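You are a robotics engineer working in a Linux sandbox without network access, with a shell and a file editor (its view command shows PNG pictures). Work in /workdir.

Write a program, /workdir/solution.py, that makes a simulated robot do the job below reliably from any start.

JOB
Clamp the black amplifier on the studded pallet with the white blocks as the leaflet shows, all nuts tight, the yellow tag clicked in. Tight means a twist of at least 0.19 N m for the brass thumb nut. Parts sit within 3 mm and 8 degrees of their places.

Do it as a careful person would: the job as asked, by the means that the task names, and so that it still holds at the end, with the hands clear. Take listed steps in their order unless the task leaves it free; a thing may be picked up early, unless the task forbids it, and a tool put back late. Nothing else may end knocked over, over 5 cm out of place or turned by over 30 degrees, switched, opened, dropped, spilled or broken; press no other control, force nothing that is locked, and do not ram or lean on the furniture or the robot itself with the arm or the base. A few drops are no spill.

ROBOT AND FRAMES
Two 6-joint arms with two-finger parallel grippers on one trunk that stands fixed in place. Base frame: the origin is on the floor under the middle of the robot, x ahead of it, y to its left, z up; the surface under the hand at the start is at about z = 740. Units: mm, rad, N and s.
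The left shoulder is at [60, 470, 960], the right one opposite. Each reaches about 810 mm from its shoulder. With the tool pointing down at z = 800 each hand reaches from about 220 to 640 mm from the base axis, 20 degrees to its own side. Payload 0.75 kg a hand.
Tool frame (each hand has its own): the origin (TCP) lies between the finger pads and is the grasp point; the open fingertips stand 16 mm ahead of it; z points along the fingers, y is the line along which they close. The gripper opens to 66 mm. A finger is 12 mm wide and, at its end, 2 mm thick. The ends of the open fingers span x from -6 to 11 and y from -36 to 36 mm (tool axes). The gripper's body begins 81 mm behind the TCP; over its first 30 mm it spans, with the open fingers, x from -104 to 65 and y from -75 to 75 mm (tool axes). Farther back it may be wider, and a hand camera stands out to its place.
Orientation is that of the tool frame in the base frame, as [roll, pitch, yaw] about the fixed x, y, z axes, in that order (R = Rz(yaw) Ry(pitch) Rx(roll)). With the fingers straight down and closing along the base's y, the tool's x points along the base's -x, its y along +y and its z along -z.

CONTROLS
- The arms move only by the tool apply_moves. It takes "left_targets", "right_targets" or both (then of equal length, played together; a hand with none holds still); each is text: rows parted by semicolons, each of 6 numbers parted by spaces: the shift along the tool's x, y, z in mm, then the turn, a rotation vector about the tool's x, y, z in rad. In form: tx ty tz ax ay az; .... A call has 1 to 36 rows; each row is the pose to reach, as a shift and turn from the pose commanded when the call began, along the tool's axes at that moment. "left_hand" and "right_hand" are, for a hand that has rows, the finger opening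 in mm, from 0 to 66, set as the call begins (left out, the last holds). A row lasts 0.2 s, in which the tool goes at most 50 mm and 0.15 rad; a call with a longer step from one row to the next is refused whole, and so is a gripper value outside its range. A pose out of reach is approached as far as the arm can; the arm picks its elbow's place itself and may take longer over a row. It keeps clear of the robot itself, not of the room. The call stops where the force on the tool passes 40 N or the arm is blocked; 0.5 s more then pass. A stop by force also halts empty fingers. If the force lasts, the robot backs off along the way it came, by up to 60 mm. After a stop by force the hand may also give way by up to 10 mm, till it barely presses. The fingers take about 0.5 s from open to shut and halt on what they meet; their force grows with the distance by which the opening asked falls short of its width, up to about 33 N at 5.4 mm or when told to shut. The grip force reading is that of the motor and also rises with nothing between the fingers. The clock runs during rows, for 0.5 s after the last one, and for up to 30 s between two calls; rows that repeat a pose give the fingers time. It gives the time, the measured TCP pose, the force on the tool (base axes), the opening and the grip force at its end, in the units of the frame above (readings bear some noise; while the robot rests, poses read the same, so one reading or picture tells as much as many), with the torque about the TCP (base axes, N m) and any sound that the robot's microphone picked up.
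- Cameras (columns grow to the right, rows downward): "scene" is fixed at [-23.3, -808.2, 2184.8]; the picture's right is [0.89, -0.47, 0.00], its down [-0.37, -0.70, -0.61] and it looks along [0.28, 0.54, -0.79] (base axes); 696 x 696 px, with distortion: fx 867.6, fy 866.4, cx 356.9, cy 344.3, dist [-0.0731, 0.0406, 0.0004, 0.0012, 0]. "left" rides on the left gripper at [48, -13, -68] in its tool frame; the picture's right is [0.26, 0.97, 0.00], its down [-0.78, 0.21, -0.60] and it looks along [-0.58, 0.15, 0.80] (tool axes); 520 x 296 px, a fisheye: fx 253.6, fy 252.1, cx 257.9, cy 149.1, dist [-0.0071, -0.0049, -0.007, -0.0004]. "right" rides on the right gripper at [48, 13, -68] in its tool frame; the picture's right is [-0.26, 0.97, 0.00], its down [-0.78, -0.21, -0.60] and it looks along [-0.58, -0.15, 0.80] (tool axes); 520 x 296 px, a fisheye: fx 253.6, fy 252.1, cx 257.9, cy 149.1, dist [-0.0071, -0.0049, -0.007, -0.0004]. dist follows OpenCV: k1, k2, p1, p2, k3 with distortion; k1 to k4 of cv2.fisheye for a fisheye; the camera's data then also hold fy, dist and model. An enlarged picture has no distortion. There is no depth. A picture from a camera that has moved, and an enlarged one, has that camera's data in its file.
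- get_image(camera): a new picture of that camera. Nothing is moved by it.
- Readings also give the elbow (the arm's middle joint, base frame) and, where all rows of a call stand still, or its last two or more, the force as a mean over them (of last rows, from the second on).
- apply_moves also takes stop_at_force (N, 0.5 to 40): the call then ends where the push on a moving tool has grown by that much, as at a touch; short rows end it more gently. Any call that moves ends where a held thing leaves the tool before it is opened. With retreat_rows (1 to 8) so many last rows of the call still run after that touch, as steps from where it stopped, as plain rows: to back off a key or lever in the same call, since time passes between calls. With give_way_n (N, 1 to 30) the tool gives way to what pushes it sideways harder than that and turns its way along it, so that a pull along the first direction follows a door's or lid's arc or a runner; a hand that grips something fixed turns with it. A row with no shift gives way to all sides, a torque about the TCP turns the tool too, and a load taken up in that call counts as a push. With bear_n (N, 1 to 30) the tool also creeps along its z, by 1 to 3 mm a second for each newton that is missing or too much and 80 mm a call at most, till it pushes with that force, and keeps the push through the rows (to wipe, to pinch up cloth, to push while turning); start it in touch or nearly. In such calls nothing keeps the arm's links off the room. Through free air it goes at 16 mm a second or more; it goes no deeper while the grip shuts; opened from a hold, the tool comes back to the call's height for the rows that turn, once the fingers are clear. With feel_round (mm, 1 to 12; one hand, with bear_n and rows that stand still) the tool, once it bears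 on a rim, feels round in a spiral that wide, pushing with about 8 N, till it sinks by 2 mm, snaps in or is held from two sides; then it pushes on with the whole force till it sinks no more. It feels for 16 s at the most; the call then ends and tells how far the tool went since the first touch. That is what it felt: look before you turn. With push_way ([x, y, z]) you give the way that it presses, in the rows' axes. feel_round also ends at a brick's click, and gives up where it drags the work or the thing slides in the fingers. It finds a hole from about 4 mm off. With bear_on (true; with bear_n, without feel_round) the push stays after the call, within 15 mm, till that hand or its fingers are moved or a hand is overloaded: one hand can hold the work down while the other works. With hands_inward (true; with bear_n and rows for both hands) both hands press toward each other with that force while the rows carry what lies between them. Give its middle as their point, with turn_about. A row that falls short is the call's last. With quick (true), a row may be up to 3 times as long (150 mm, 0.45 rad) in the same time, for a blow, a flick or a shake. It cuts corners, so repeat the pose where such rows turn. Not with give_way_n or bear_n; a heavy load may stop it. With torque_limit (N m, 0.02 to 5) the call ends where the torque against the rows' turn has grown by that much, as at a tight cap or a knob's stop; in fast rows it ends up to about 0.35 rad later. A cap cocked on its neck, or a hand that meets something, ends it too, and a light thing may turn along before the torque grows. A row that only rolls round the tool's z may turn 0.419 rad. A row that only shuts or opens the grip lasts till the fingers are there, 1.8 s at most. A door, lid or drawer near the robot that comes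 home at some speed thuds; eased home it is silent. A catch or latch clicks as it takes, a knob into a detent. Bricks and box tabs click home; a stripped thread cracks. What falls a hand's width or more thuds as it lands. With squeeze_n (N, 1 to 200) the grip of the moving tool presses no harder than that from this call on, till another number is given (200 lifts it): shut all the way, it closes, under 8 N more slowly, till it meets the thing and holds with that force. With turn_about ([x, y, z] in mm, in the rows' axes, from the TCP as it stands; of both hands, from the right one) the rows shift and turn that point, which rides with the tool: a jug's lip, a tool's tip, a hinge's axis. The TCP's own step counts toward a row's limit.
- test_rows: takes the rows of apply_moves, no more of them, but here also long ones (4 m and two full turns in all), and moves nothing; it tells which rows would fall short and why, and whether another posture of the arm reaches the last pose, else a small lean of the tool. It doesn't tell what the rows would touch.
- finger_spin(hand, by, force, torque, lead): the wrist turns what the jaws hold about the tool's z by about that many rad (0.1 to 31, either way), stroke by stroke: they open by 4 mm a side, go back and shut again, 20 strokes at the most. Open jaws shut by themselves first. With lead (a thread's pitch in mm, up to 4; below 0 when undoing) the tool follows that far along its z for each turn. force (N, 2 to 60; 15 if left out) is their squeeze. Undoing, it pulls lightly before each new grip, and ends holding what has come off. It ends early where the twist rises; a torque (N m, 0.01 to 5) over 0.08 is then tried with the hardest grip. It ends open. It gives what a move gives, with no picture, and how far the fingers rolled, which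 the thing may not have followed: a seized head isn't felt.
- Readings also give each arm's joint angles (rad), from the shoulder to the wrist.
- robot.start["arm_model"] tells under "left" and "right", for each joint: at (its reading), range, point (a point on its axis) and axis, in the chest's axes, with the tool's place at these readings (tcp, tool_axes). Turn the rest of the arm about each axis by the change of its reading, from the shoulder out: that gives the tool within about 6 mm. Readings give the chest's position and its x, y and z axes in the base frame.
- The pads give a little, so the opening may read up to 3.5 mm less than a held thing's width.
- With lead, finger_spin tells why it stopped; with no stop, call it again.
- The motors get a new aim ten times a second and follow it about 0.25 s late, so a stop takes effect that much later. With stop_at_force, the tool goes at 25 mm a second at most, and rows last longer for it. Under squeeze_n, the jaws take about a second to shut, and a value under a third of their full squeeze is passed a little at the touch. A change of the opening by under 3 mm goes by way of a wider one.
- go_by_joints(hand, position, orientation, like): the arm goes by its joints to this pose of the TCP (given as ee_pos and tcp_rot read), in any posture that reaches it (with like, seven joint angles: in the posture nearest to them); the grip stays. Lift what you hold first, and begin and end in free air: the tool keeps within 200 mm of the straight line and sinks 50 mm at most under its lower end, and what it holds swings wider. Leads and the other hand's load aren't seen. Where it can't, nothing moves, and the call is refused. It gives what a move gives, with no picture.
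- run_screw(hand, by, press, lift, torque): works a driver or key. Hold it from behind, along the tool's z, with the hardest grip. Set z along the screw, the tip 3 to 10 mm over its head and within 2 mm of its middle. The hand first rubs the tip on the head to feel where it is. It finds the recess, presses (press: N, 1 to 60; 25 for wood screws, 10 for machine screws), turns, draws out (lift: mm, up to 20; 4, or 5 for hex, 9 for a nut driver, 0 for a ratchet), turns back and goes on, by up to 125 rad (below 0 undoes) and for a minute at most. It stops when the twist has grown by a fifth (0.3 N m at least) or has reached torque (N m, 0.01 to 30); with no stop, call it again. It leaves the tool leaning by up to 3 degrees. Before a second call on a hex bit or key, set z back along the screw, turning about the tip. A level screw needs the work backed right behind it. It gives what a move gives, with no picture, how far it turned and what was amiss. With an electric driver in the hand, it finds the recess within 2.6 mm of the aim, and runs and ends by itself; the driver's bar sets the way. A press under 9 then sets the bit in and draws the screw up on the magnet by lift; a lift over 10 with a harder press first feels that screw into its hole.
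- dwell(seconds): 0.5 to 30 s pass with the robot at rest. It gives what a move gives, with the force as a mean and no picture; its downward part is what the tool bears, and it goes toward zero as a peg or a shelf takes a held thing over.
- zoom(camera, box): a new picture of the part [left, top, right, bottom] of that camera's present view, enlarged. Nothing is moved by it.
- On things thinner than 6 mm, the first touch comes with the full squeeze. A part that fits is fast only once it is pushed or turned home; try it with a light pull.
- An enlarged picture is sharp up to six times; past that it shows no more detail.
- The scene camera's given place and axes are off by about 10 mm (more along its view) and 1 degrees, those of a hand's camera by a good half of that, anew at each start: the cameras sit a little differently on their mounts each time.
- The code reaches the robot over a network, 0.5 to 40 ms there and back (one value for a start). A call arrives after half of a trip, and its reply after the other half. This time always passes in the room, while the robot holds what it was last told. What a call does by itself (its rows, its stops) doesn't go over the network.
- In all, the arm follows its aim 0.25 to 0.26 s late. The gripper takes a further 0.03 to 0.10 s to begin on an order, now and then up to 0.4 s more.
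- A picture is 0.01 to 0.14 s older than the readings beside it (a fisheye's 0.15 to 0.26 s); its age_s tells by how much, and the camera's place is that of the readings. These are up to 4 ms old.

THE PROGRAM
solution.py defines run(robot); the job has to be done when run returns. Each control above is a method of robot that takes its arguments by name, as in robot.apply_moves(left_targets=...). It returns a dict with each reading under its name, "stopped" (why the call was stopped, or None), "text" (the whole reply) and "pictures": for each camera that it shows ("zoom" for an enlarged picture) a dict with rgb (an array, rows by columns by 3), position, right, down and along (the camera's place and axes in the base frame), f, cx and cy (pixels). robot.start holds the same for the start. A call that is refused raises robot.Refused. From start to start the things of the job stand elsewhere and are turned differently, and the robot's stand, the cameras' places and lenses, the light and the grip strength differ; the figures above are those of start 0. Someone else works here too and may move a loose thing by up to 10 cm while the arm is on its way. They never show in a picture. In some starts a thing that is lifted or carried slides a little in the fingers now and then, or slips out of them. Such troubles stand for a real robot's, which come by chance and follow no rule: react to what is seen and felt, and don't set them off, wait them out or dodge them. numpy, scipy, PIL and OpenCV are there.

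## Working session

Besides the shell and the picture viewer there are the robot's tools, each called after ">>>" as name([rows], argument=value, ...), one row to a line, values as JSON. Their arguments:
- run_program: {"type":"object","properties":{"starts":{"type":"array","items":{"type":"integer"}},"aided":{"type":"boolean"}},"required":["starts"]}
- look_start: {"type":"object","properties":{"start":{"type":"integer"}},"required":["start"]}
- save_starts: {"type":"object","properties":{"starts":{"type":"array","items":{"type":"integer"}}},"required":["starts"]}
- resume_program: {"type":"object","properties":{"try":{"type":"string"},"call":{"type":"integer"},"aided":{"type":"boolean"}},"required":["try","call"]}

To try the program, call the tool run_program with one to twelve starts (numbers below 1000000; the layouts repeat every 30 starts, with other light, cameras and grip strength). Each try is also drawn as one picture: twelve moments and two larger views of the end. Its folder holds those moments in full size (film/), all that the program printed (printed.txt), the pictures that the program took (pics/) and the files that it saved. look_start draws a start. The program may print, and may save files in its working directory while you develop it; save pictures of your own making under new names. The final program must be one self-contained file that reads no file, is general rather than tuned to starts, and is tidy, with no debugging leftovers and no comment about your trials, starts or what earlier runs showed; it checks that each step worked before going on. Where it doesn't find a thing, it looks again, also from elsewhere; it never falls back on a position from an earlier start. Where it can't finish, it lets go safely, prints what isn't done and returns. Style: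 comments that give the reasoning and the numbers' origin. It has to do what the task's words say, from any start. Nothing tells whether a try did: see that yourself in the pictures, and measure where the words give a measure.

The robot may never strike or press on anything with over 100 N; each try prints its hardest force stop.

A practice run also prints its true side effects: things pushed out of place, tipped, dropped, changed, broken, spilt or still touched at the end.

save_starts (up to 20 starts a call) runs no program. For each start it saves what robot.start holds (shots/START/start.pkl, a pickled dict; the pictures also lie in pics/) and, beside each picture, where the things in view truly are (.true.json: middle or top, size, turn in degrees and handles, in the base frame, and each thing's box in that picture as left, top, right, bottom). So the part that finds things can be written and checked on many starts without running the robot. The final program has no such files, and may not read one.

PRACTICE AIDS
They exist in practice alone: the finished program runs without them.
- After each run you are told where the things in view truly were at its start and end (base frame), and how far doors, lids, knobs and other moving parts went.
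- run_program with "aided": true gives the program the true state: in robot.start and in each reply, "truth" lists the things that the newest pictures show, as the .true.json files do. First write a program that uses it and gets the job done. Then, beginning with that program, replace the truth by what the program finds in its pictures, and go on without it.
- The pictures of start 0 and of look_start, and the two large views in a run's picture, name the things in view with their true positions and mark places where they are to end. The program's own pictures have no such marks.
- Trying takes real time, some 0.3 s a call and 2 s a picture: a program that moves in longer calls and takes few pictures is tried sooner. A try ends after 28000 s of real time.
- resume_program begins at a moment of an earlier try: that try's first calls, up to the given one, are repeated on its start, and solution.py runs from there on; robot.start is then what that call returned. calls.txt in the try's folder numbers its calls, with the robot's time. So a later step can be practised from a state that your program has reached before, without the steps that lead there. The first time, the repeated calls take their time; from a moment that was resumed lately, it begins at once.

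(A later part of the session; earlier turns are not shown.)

View /workdir/dev/a.png

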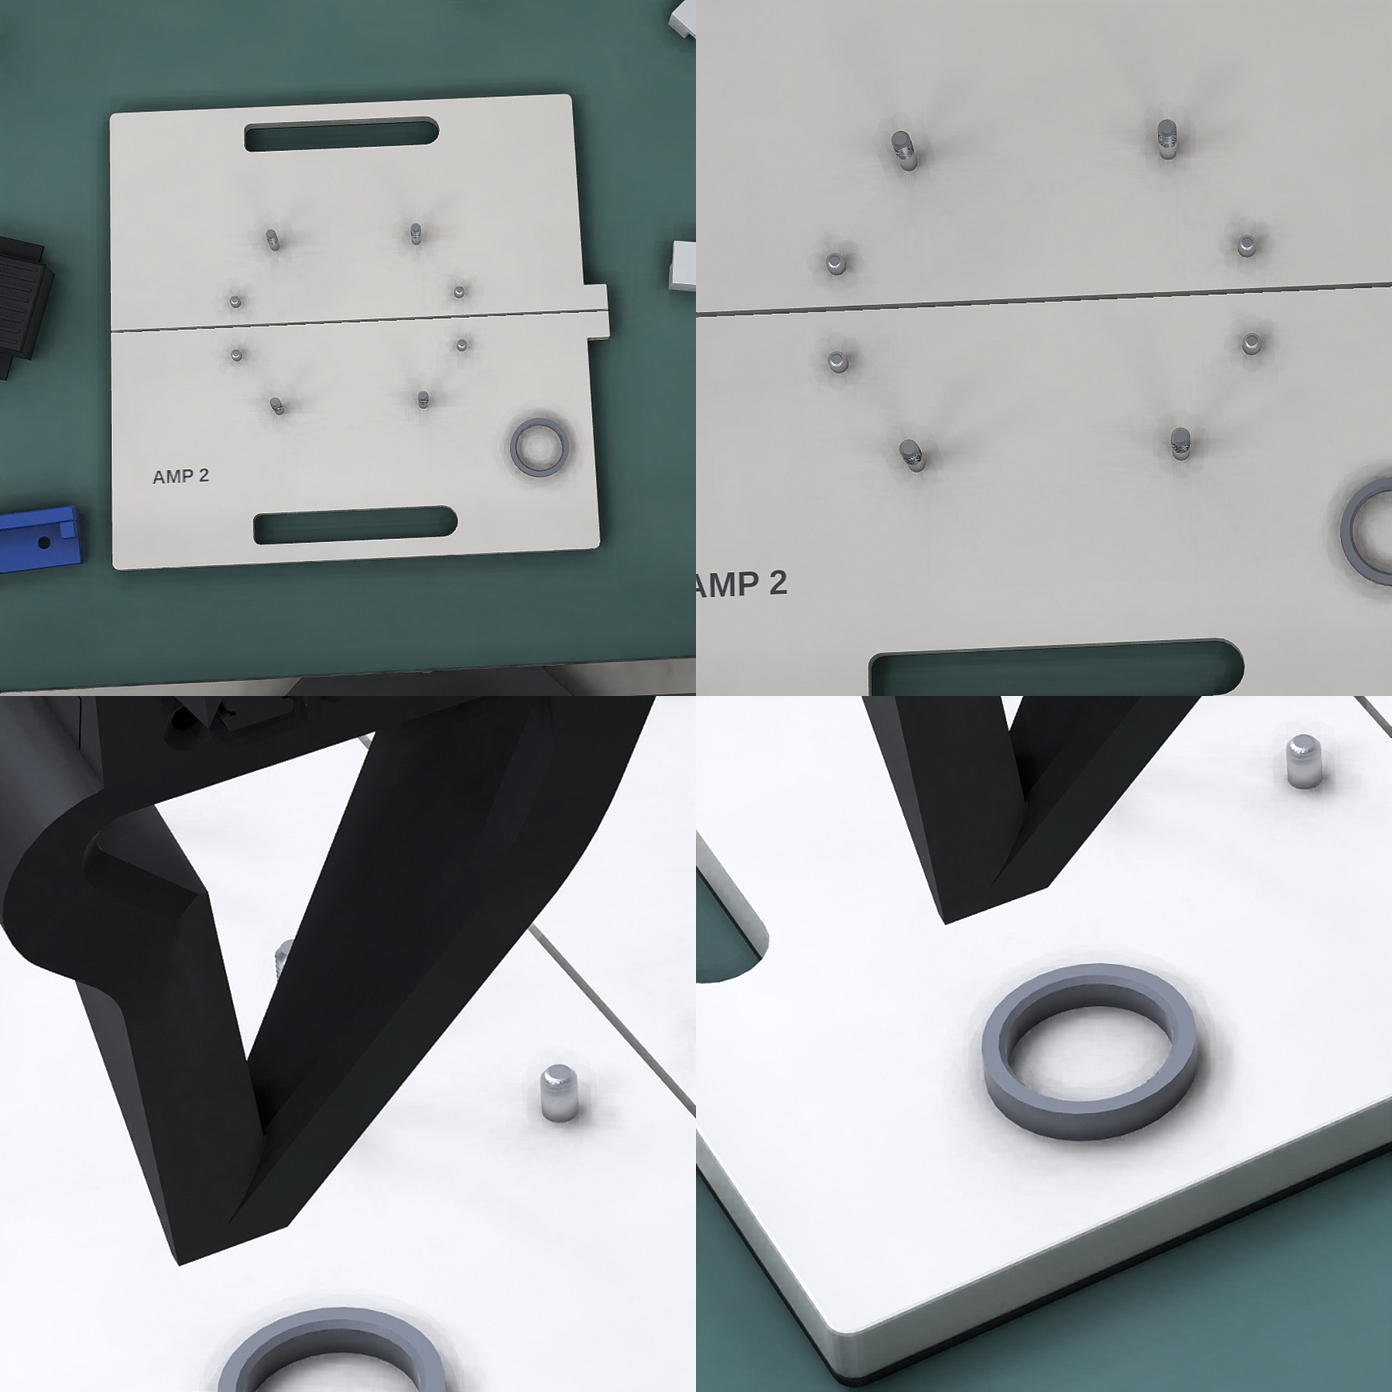

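```bash
cd /workdir; cat > dev/cad.py <<'E'
"""dimension measuring: parametric edge models fitted to several zooms"""
import numpy as np, cv2, pickle
from scipy.spatial.transform import Rotation as Rot
from scipy.optimize import least_squares
from scipy.ndimage import map_coordinates, gaussian_filter
def T(R=np.eye(3),p=(0,0,0)):
    M=np.eye(4); M[:3,:3]=R; M[:3,3]=p; return M
def RZ(a): return Rot.from_euler('z',a).as_matrix()
def camT(p):
    R=np.array([p['right'],p['down'],p['along']]).T
    return T(Rot.from_matrix(R).as_matrix(),p['position'])
def exp(x): return T(Rot.from_rotvec(x[3:]).as_matrix(),x[:3])
def proj(p,P): return P[:,:2]/P[:,2:]*p['f']+[p['cx'],p['cy']]
def app(M,P): return P@M[:3,:3].T+M[:3,3]
def line(a,b,n=12,m=.08):
    a=np.array(a,float);b=np.array(b,float); t=np.linspace(m,1-m,n)[:,None]
    return a+(b-a)*t, np.tile((b-a)/np.linalg.norm(b-a),(n,1))
def circ(c,r,n=24,a0=0,a1=2*np.pi):
    a=a0+(a1-a0)*(np.arange(n)+.5)/n
    return np.array(c)+r*np.c_[np.cos(a),np.sin(a),0*a], np.c_[-np.sin(a),np.cos(a),0*a]
def sil(c,r,z0,z1,eye,n=6):
    d=eye[:2]-c; L=np.linalg.norm(d); a=np.arctan2(d[1],d[0]); b=np.arccos(min(1,r/L))
    o=[line([*(c+r*np.array([np.cos(a+s*b),np.sin(a+s*b)])),z0],[*(c+r*np.array([np.cos(a+s*b),np.sin(a+s*b)])),z1],n) for s in (1,-1)]
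    return np.vstack([x[0] for x in o]),np.vstack([x[1] for x in o])
def hidden(P,eye,solids):
    h=np.zeros(len(P),bool); D=eye-P; D/=np.linalg.norm(D,axis=1)[:,None]
    for t in np.r_[np.arange(.6,10,.5),np.arange(10,60,1.5)]:
        Q=P+D*t
        for s in solids:
            if s[0]=='b': h|=((Q>np.array(s[1])+.1)&(Q<np.array(s[2])-.1)).all(1)
            else:
                r=np.hypot(*(Q[:,:2]-s[1]).T)
                h|=(r<s[2]-.1)&(Q[:,2]>s[3]+.1)&(Q[:,2]<s[4]-.1)&(r>(s[5]+.1 if len(s)>5 else -1))
    return h
def find(img,uv,n,rad):
    s=np.arange(-rad-1,rad+1.01,.5); Q=uv[:,None]+s[None,:,None]*n[:,None]
    pr=np.stack([map_coordinates(img[:,:,c],[Q[...,1],Q[...,0]],order=1,mode='nearest') for c in range(3)],-1)
    g=np.linalg.norm(pr[:,2:]-pr[:,:-2],axis=2); s=s[1:-1]
    mx=(g[:,1:-1]>=g[:,:-2])&(g[:,1:-1]>g[:,2:])
    sc=np.where(mx,np.sqrt(g[:,1:-1])*np.exp(-.5*(s[1:-1]/(rad*.7))**2),0); i=sc.argmax(1)+1; k=np.arange(len(i))
    a,b,c=g[k,i-1],g[k,i],g[k,i+1]
    off=s[i]+.5*.5*(a-c)/np.minimum(a-2*b+c,-1e-9)
    return off,np.where(sc.max(1)>0,b,0)
def fit(model,par,free,pics,poses,rads=(8,5,3,3,2,2),thr=2.5,pix=0.):
    imgs=[gaussian_filter(p['rgb'].astype(np.float32),(.8,.8,0)) for p in pics]
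    par=dict(par); poses=list(poses)
    for rad in rads:
        obs=[]
        for p,im,M in zip(pics,imgs,poses):
            eye=np.linalg.inv(M)[:3,3]; E,S=model(par,eye)
            P=np.vstack([e[0] for e in E]);D=np.vstack([e[1] for e in E])
            uv=proj(p,app(M,P)); t=proj(p,app(M,P+.01*D))-uv; t/=np.linalg.norm(t,axis=1)[:,None]+1e-12; n=t[:,::-1]*[1,-1]
            off,g=find(im,uv,n,rad)
            ok=~hidden(P,eye,S)&(g>thr)&(uv>5).all(1)&(uv<im.shape[0]-5).all(1)
            obs.append((ok,uv+off[:,None]*n,n,eye,uv,~hidden(P,eye,S)))
        def res(x):
            q=dict(par); q.update({k:par[k]+x[i] for i,k in enumerate(free)}); r=[x[:len(free)]*.02]
            for j,(p,M,(ok,w,n,eye,_,_)) in enumerate(zip(pics,poses,obs)):
                d=x[len(free)+6*j:len(free)+6*j+6]
                P=np.vstack([e[0] for e in model(q,eye)[0]])
                r.append(((proj(p,app(M@exp(d*[1,1,1,.01,.01,.01]),P))-w)*n).sum(1)[ok]); r.append(d[3:]*1.0); r.append(d[:3]*.05)
            return np.concatenate(r)
        s=least_squares(res,np.zeros(len(free)+6*len(pics)),loss='cauchy',f_scale=rad/4,max_nfev=8)
        par.update({k:par[k]+s.x[i] for i,k in enumerate(free)})
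        poses=[M@exp(s.x[len(free)+6*j:len(free)+6*j+6]*[1,1,1,.01,.01,.01]) for j,M in enumerate(poses)]
    print('median res',np.median(abs(s.fun)),{k:round(float(par[k]),2) for k in free})
    return par,poses
def draw(model,par,p,M):
    im=p['rgb'][:,:,::-1].copy(); eye=np.linalg.inv(M)[:3,3]; E,S=model(par,eye)
    P=np.vstack([e[0] for e in E]); uv=proj(p,app(M,P))[~hidden(P,eye,S)]
    for u in uv:
        if abs(u).max()<5000: cv2.circle(im,tuple(np.int32(u*16+.5)),16,(0,0,255),-1,cv2.LINE_AA,4)
    return im
def shift_init(model,par,p,M,R=60):
    """best picture shift of the model's edges"""
    im=gaussian_filter(p['rgb'].astype(np.float32),(1.5,1.5,0))
    gx=np.gradient(im,axis=1);gy=np.gradient(im,axis=0)
    eye=np.linalg.inv(M)[:3,3]; E,S=model(par,eye); P=np.vstack([e[0] for e in E]);D=np.vstack([e[1] for e in E]); v=~hidden(P,eye,S);P=P[v];D=D[v]
    uv=proj(p,app(M,P)); t=proj(p,app(M,P+.01*D))-uv; t/=np.linalg.norm(t,axis=1)[:,None]+1e-12; n=t[:,::-1]*[1,-1]
    acc=np.zeros((2*R+1,2*R+1)); pad=((R,R),(R,R),(0,0)); gx=np.pad(gx,pad);gy=np.pad(gy,pad)
    for (u,w),m in zip(np.int32(uv+.5),n):
        if 0<=u<im.shape[1] and 0<=w<im.shape[0]:
            acc+=np.sqrt(np.linalg.norm(gx[w:w+2*R+1,u:u+2*R+1]*m[0]+gy[w:w+2*R+1,u:u+2*R+1]*m[1],axis=2))
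    j,i=np.unravel_index(acc.argmax(),acc.shape)
    return T(Rot.from_rotvec([-(j-R)/p['f'],(i-R)/p['f'],0]).as_matrix())@M
E
cat > dev/cad_pallet.py <<'E'
from cad import *
def model(q,eye):
    a,b=q['a'],q['b']; E=[]
    for s in (1,-1):
        E+=[line([-a+5,s*b,0],[a-5,s*b,0],30),line([a,s*q['tw'],0],[a,s*(b-5),0],15),line([a,s*q['tw'],0],[q['tx'],s*q['tw'],0],3,.3)]
        E+=[line([-50,s*q['s0'],0],[45,s*q['s0'],0],15),line([-50,s*q['s1'],0],[45,s*q['s1'],0],15)]
        r=(q['s1']-q['s0'])/2; m=(q['s1']+q['s0'])/2
        E+=[line([q['sx0'],s*(m-4),0],[q['sx0'],s*(m+4),0],3),circ([q['sx1']-r,s*m,0],r,8,-1.4,1.4)]
        E+=[line([-a,s*q['lw'],0],[a,s*q['lw'],0],30)]
        for t in (1,-1):
            c=np.array([t*q['ux'],s*q['uy']]); E+=[sil(c,q['ur'],2,q['uh']-2,eye,8),circ([*c,q['uh']],q['ut'],10),circ([*c,0],q['ur'],10)]
            c=np.array([t*q['px'],s*q['py']]); E+=[sil(c,q['pr'],1,q['ph']-2,eye,3),circ([*c,q['ph']],q['pt'],10),circ([*c,0],q['pr'],10)]
    E+=[line([-a,-b+5,0],[-a,b-5,0],30),line([q['tx'],-q['tw'],0],[q['tx'],q['tw'],0],4,.2)]
    c=np.array([q['rx'],q['ry']])
    E+=[circ([*c,q['rh']],q['ro'],40),circ([*c,0],q['ro'],40),circ([*c,0],q['ri'],40),circ([*c,q['rh']],q['rc'],40)]
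    S=[('c',c,q['ro'],0,q['rh']-1,q['ri'])]
    for s in (1,-1):
        for t in (1,-1):
            S+=[('c',np.array([t*q['ux'],s*q['uy']]),q['ur'],0,q['uh']-1),('c',np.array([t*q['px'],s*q['py']]),q['pr'],0,q['ph']-1)]
    return E,S
par=dict(a=140,b=137,tw=15,tx=154,s0=105,s1=123,sx0=-58,sx1=58,lw=.4,ux=42,uy=49,ur=3,uh=32,ut=2.4,px=65,py=15,pr=3,ph=9,pt=2,rx=108,ry=-78,rh=7,ro=17,ri=13.3,rc=14.3)
pics=[];poses=[]
for s,idx in ((24,[0,1,2,3,4,5,6]),(18,[0,1,2,3,4,5,6]),(20,[0])):
    d=pickle.load(open(f'../runs/007_start{s}/shots.pkl','rb'))
    t=d['truth'][0]; R=RZ(np.radians(t['yaw'])); W=T(R,np.array([*t['centre'][:2],752])-R@[7,0,0])
    p=d['out'][0]['pic']; M=shift_init(model,par,p,np.linalg.inv(camT(p))@W)
    _,(M,)=fit(model,par,[],[p],[M],rads=(10,6,4,3))
    for i in idx: pics.append(d['out'][i]['pic']); poses.append(M)
k=[0,1,7,8,14]
par,ps=fit(model,par,[k for k in par if k not in('a',)],[pics[i] for i in k],[poses[i] for i in k],rads=(8,6,4,3,2,2))
cv2.imwrite('a.png',np.vstack([np.hstack([draw(model,par,pics[k[i]],ps[i]) for i in r]) for r in ((0,1),(2,3))]))
pickle.dump((par,ps),open('pal.pkl','wb'))
E
cd dev; time python3 cad_pallet.py
```

```text
median res 0.49376249249264564 {}
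median res 0.6411692934534348 {}
median res 0.6523858279239638 {}
median res 0.23295564106088174 {'b': 137.08, 'tw': 14.27, 'tx': 153.46, 's0': 108.76, 's1': 126.56, 'sx0': -59.01, 'sx1': 58.81, 'lw': -0.0, 'ux': 41.95, 'uy': 49.38, 'ur': 2.85, 'uh': 30.52, 'ut': 2.89, 'px': 65.47, 'py': 16.19, 'pr': 2.57, 'ph': 7.58, 'pt': 1.76, 'rx': 107.98, 'ry': -78.19, 'rh': 5.96, 'ro': 16.98, 'ri': 13.27, 'rc': 14.24}
real	0m51.998s
user	0m56.278s
sys	0m0.356s
```

View /workdir/dev/a.png

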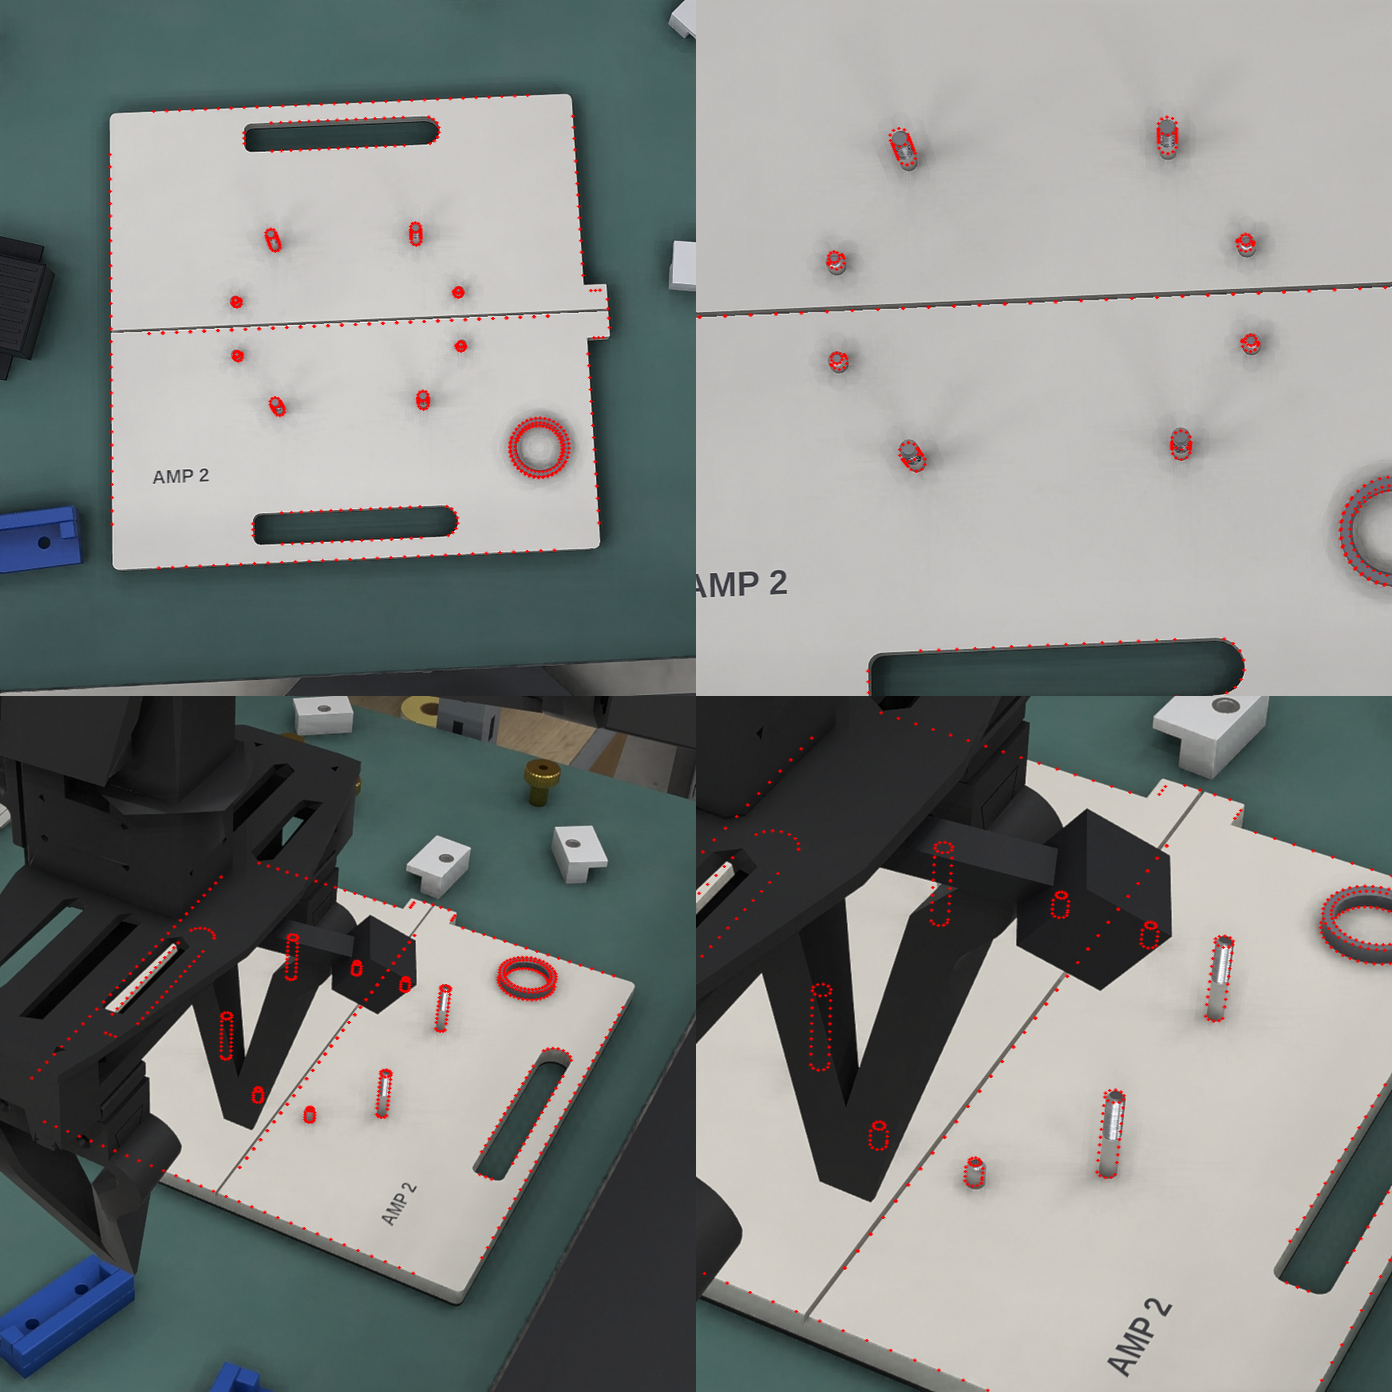

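```bash
cd /workdir/dev; export OMP_NUM_THREADS=1 OPENBLAS_NUM_THREADS=1; cat > cad_pallet.py <<'E'
from cad import *
def model(q,eye):
    a=q['a']; E=[]
    for s,k in ((1,'p'),(-1,'m')):
        b=q['b'+k]; s0=q['s0'+k]; s1=q['s1'+k]
        E+=[line([-a+5,s*b,0],[a-5,s*b,0],30),line([a,s*q['tw'],0],[a,s*(b-5),0],15),line([a,s*q['tw'],0],[q['tx'],s*q['tw'],0],3,.3)]
        E+=[line([-50,s*s0,0],[45,s*s0,0],15),line([-50,s*s1,0],[45,s*s1,0],15)]
        r=(s1-s0)/2; m=(s1+s0)/2
        E+=[line([q['sx0'],s*(m-4),0],[q['sx0'],s*(m+4),0],3),circ([q['sx1']-r,s*m,0],r,8,-1.4,1.4)]
        E+=[line([-a,s*q['lw'],0],[a,s*q['lw'],0],30)]
        for t in (1,-1):
            c=np.array([t*q['ux']+q['x0'],s*q['uy']]); E+=[sil(c,q['ur'],2,q['uh']-2,eye,8),circ([*c,q['uh']],q['ut'],10),circ([*c,0],q['ur'],10)]
            c=np.array([t*q['px']+q['x0'],s*q['py']]); E+=[sil(c,q['pr'],1,q['ph']-2,eye,3),circ([*c,q['ph']],q['pt'],10),circ([*c,0],q['pr'],10)]
    E+=[line([-a,-130,0],[-a,130,0],30),line([q['tx'],-q['tw'],0],[q['tx'],q['tw'],0],4,.2)]
    c=np.array([q['rx'],q['ry']])
    E+=[circ([*c,q['rh']],q['ro'],40),circ([*c,0],q['ro'],40),circ([*c,0],q['ri'],40),circ([*c,q['rh']],q['rc'],40)]
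    S=[('c',c,q['ro'],0,q['rh']-1,q['ri'])]
    for s in (1,-1):
        for t in (1,-1):
            S+=[('c',np.array([t*q['ux'],s*q['uy']]),q['ur'],0,q['uh']-1),('c',np.array([t*q['px'],s*q['py']]),q['pr'],0,q['ph']-1)]
    return E,S
par=dict(a=140,x0=0,bp=135,bm=139,tw=16,tx=153.5,s0p=107,s1p=125,s0m=111,s1m=129,sx0=-59,sx1=59,lw=.5,ux=42,uy=49.4,ur=3,uh=32,ut=2.4,px=65.5,py=16,pr=3,ph=8,pt=2,rx=108,ry=-79,rh=6,ro=17,ri=13.3,rc=14.3)
pics=[];poses=[]
for s,idx in ((24,[0,1,6,7]),(18,[0,1,3,5,6]),(20,[0,6])):
    d=pickle.load(open(f'../runs/007_start{s}/shots.pkl','rb'))
    t=d['truth'][0]; R=RZ(np.radians(t['yaw'])); W=T(R,np.array([*t['centre'][:2],752])-R@[7,0,0])
    p=d['out'][0]['pic']; M=shift_init(model,par,p,np.linalg.inv(camT(p))@W)
    _,(M,)=fit(model,par,[],[p],[M],rads=(10,6,4,3))
    for i in idx: pics.append(d['out'][i]['pic']); poses.append(M)
o=pickle.load(open(f'../runs/006_start3/shots.pkl','rb'))
R=RZ(np.radians(-90)); W=T(R,np.array([360,-116,752])-R@[7,0,0])
for i in (2,4):
    p=o[i]['pic']; M=shift_init(model,par,p,np.linalg.inv(camT(p))@W)
    _,(M,)=fit(model,par,[],[p],[M],rads=(20,15,10,6,4,3))
    E=np.linalg.inv(camT(p))@W@np.linalg.inv(M); print(E[:3,3],np.degrees(Rot.from_matrix(E[:3,:3]).as_rotvec()))
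    pics.append(p);poses.append(M)
k=[0,1,4,5,9,11,12]
par,ps=fit(model,par,[k for k in par if k not in('a',)],[pics[i] for i in k],[poses[i] for i in k],rads=(6,4,3,2,2))
cv2.imwrite('a.png',np.hstack([draw(model,par,pics[k[i]],ps[i]) for i in (5,6)]))
E
cat > cad_parts.py <<'E'
from cad import *
import sys
def boxe(lo,hi,n=8,top=True,bot=True,vert=True):
    (a,b,c),(d,e,f)=lo,hi; E=[]
    C=[(a,b),(d,b),(d,e),(a,e)]
    for i in range(4):
        p,q=C[i],C[(i+1)%4]
        if top: E.append(line([*p,f],[*q,f],n,.12))
        if bot: E.append(line([*p,c],[*q,c],n,.12))
        if vert: E.append(line([*p,c],[*p,f],3,.25))
    return E
def rest(q,eye):
    a,b,h,H,w,cx,cy=[q[k] for k in 'a b h H w cx cy'.split()]
    E=[line([-a,-b,0],[-a,b,0],16),line([a,-b,0],[a,b,0],16),line([-a,-b,h],[-a,b,h],16),line([a,-b,H],[a,b,H],16),line([w,-cy,H],[w,cy,H],14),line([w,-cy,h],[w,cy,h],14)]
    S=[('b',(-a,-b,0),(a,b,h)),('b',(w,-b,0),(a,b,H))]
    for s in (1,-1):
        E+=[line([-a,s*b,0],[a,s*b,0]),line([-a,s*b,h],[cx,s*b,h],6),line([cx,s*b,H],[a,s*b,H],6),line([cx,s*b,H],[cx,s*cy,H],4,.25),line([cx,s*cy,H],[w,s*cy,H],4,.25),line([cx,s*b,h],[cx,s*cy,h],4,.25),
            line([-a,s*b,0],[-a,s*b,h],4,.2),line([a,s*b,0],[a,s*b,H],6,.2),line([cx,s*b,h],[cx,s*b,H],4,.2),line([cx,s*cy,h],[cx,s*cy,H],4,.2),circ([q['hx'],s*q['hy'],h],q['hr'],16)]
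        S+=[('b',(cx,min(s*cy,s*b),0),(a,max(s*cy,s*b),H))]
    return E,S
def block(q,eye):
    a,b,H,h,m=[q[k] for k in 'a b H h m'.split()]
    E=boxe((-a,-b,0),(a,b,H),12,bot=False,vert=False)+[line([-a,-b,0],[a,-b,0]),line([-a,m,0],[a,m,0]),line([-a,b,h],[a,b,h]),circ([0,q['hy'],H],q['r0'],20),circ([0,q['hy'],H],q['r1'],20)]
    for s in (a,-a):
        E+=[line([s,-b,0],[s,m,0],6),line([s,m,h],[s,b,h],6),line([s,-b,0],[s,-b,H],6),line([s,m,0],[s,m,h],6),line([s,b,h],[s,b,H],2,.3)]
    return E,[('b',(-a,-b,0),(a,m,H)),('b',(-a,-b,h),(a,b,H))]
def nut(q,eye):
    c=np.zeros(2)
    return [circ([0,0,q['H']],q['rt'],40),circ([0,0,q['H']],q['hr'],20),circ([0,0,q['h']],q['r'],40),circ([0,0,0],q['rs'],30),sil(c,q['r'],q['h']+1,q['H']-1,eye),sil(c,q['rs'],1,q['h'],eye,10)],[('c',c,q['r'],q['h'],q['H']-1),('c',c,q['rs'],0,q['H'])]
def tag(q,eye):
    c=np.zeros(2)
    return [circ([0,0,q['H']],q['r0'],30),circ([0,0,q['H']],q['r1'],30),circ([0,0,q['h']],q['rt'],40),circ([0,0,q['h0']],q['r'],40),sil(c,q['r'],2,13,eye)],[('c',c,q['r'],q['h0'],q['h']-.5)]
def amp(q,eye):
    a,b,H,fa,fb,f0,f1=[q[k] for k in 'a b H fa fb f0 f1'.split()]
    E=boxe((-a,-b,0),(a,b,H),14)+boxe((q['l0'],-q['lb'],0),(q['l1'],q['lb'],H),10,bot=False,vert=False)
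    for s in (1,-1):
        for z in (f0,f1):
            E+=[line([-fa,s*fb,z],[fa,s*fb,z],16),line([-fa,s*b,z],[-fa,s*fb,z],5,.2),line([fa,s*b,z],[fa,s*fb,z],5,.2)]
    return E,[('b',(-a,-b,0),(a,b,H)),('b',(-fa,-fb,f0),(fa,fb,f1))]
M={'rest':(rest,dict(a=16,b=36,h=10,H=19,w=8,cx=-2,cy=28,hx=0,hy=16,hr=3.5),['b']),
'block':(block,dict(a=21,b=13,H=18,h=13,m=2,hy=-6,r0=3.5,r1=5.2),['a']),
'nut':(nut,dict(H=29,h=19,r=12.4,rt=11.6,hr=3,rs=7),['H']),
'tag':(tag,dict(H=16,h=15.5,h0=.7,r=13,rt=12.6,r0=6,r1=7.3),['r']),
'amplifier':(amp,dict(a=75,b=27,H=28,fa=60,fb=42,f0=0,f1=3,l0=12,l1=70,lb=23),['a'])}
kind=sys.argv[1]; model,par,fixed=M[kind]
L=[]
for s in (4,9): L+=pickle.load(open(f'../runs/005_start{s}/zooms.pkl','rb'))
for s in (24,20,18): L+=[(o['thing'],o['pic']) for o in pickle.load(open(f'../runs/007_start{s}/shots.pkl','rb'))['out'] if 'thing' in o]
L=[x for x in L if x[0]['name'].endswith(kind)][:10]
pics=[p for t,p in L]
poses=[shift_init(model,par,p,np.linalg.inv(camT(p))@T(RZ(np.radians(t['yaw'])),[*t['centre'][:2],740]),170) for t,p in L]
par,poses=fit(model,par,[k for k in par if k not in fixed],pics,poses,rads=(12,10,8,6,4,3,3),thr=1.5)
ims=[]
for p,Mx in zip(pics,poses):
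    im=draw(model,par,p,Mx); c=np.int32(proj(p,app(Mx,np.array([[0,0,10.]])))[0]); h=348 if kind=='amplifier' else 260 if kind=='rest' else 170
    ims.append(cv2.resize(cv2.getRectSubPix(im,(2*h,2*h),(float(c[0]),float(c[1]))),(400,400),interpolation=cv2.INTER_AREA))
cv2.imwrite(f'cad_{kind}.png',np.hstack(ims[:4]))
E
python3 cad_pallet.py | tail -5 & (for k in rest block nut tag amplifier; do python3 cad_parts.py $k; done); wait; python3 -c "
import cv2,numpy as np
cv2.imwrite('b.png',np.vstack([cv2.imread(f'cad_{k}.png') for k in 'rest block nut amplifier'.split()]))"
```

```text
median res 0.2970380522600363 {'a': 15.95, 'h': 8.78, 'H': 18.74, 'w': 7.93, 'cx': -1.69, 'cy': 27.89, 'hx': -1.99, 'hy': 16.08, 'hr': 3.5}
median res 0.41910219520027114 {}
[-1.74488888  9.84636582 -3.73512659] [ 4.52330506 -2.9956693   0.13025916]
median res 0.5164573561322501 {}
[-1.76381     9.7745571  -3.73132289] [ 4.25628857 -3.10546353  0.40433904]
median res 0.19977425290487572 {'x0': 0.04, 'bp': 135.24, 'bm': 138.07, 'tw': 16.63, 'tx': 153.48, 's0p': 107.27, 's1p': 124.96, 's0m': 109.68, 's1m': 127.49, 'sx0': -58.96, 'sx1': 58.92, 'lw': 0.0, 'ux': 42.19, 'uy': 49.28, 'ur': 3.0, 'uh': 29.68, 'ut': 2.31, 'px': 66.15, 'py': 15.96, 'pr': 3.4, 'ph': 6.89, 'pt': 1.82, 'rx': 108.15, 'ry': -79.13, 'rh': 5.97, 'ro': 16.95, 'ri': 13.24, 'rc': 14.21}
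median res 0.2424388294271628 {'b': 12.96, 'H': 17.59, 'h': 12.54, 'm': 0.89, 'hy': -5.4, 'r0': 3.31, 'r1': 5.22}
median res 0.3264404096238457 {'h': 19.91, 'r': 12.4, 'rt': 11.59, 'hr': 3.3, 'rs': 6.31}
median res 0.19252717228137653 {'H': 45.19, 'h': 44.48, 'h0': 29.72, 'rt': 12.9, 'r0': 5.99, 'r1': 7.54}
median res 0.2603621066038346 {'b': 26.96, 'H': 26.77, 'fa': 63.93, 'fb': 42.45, 'f0': 0.69, 'f1': 0.69, 'l0': 13.98, 'l1': 69.71, 'lb': 22.59}
```

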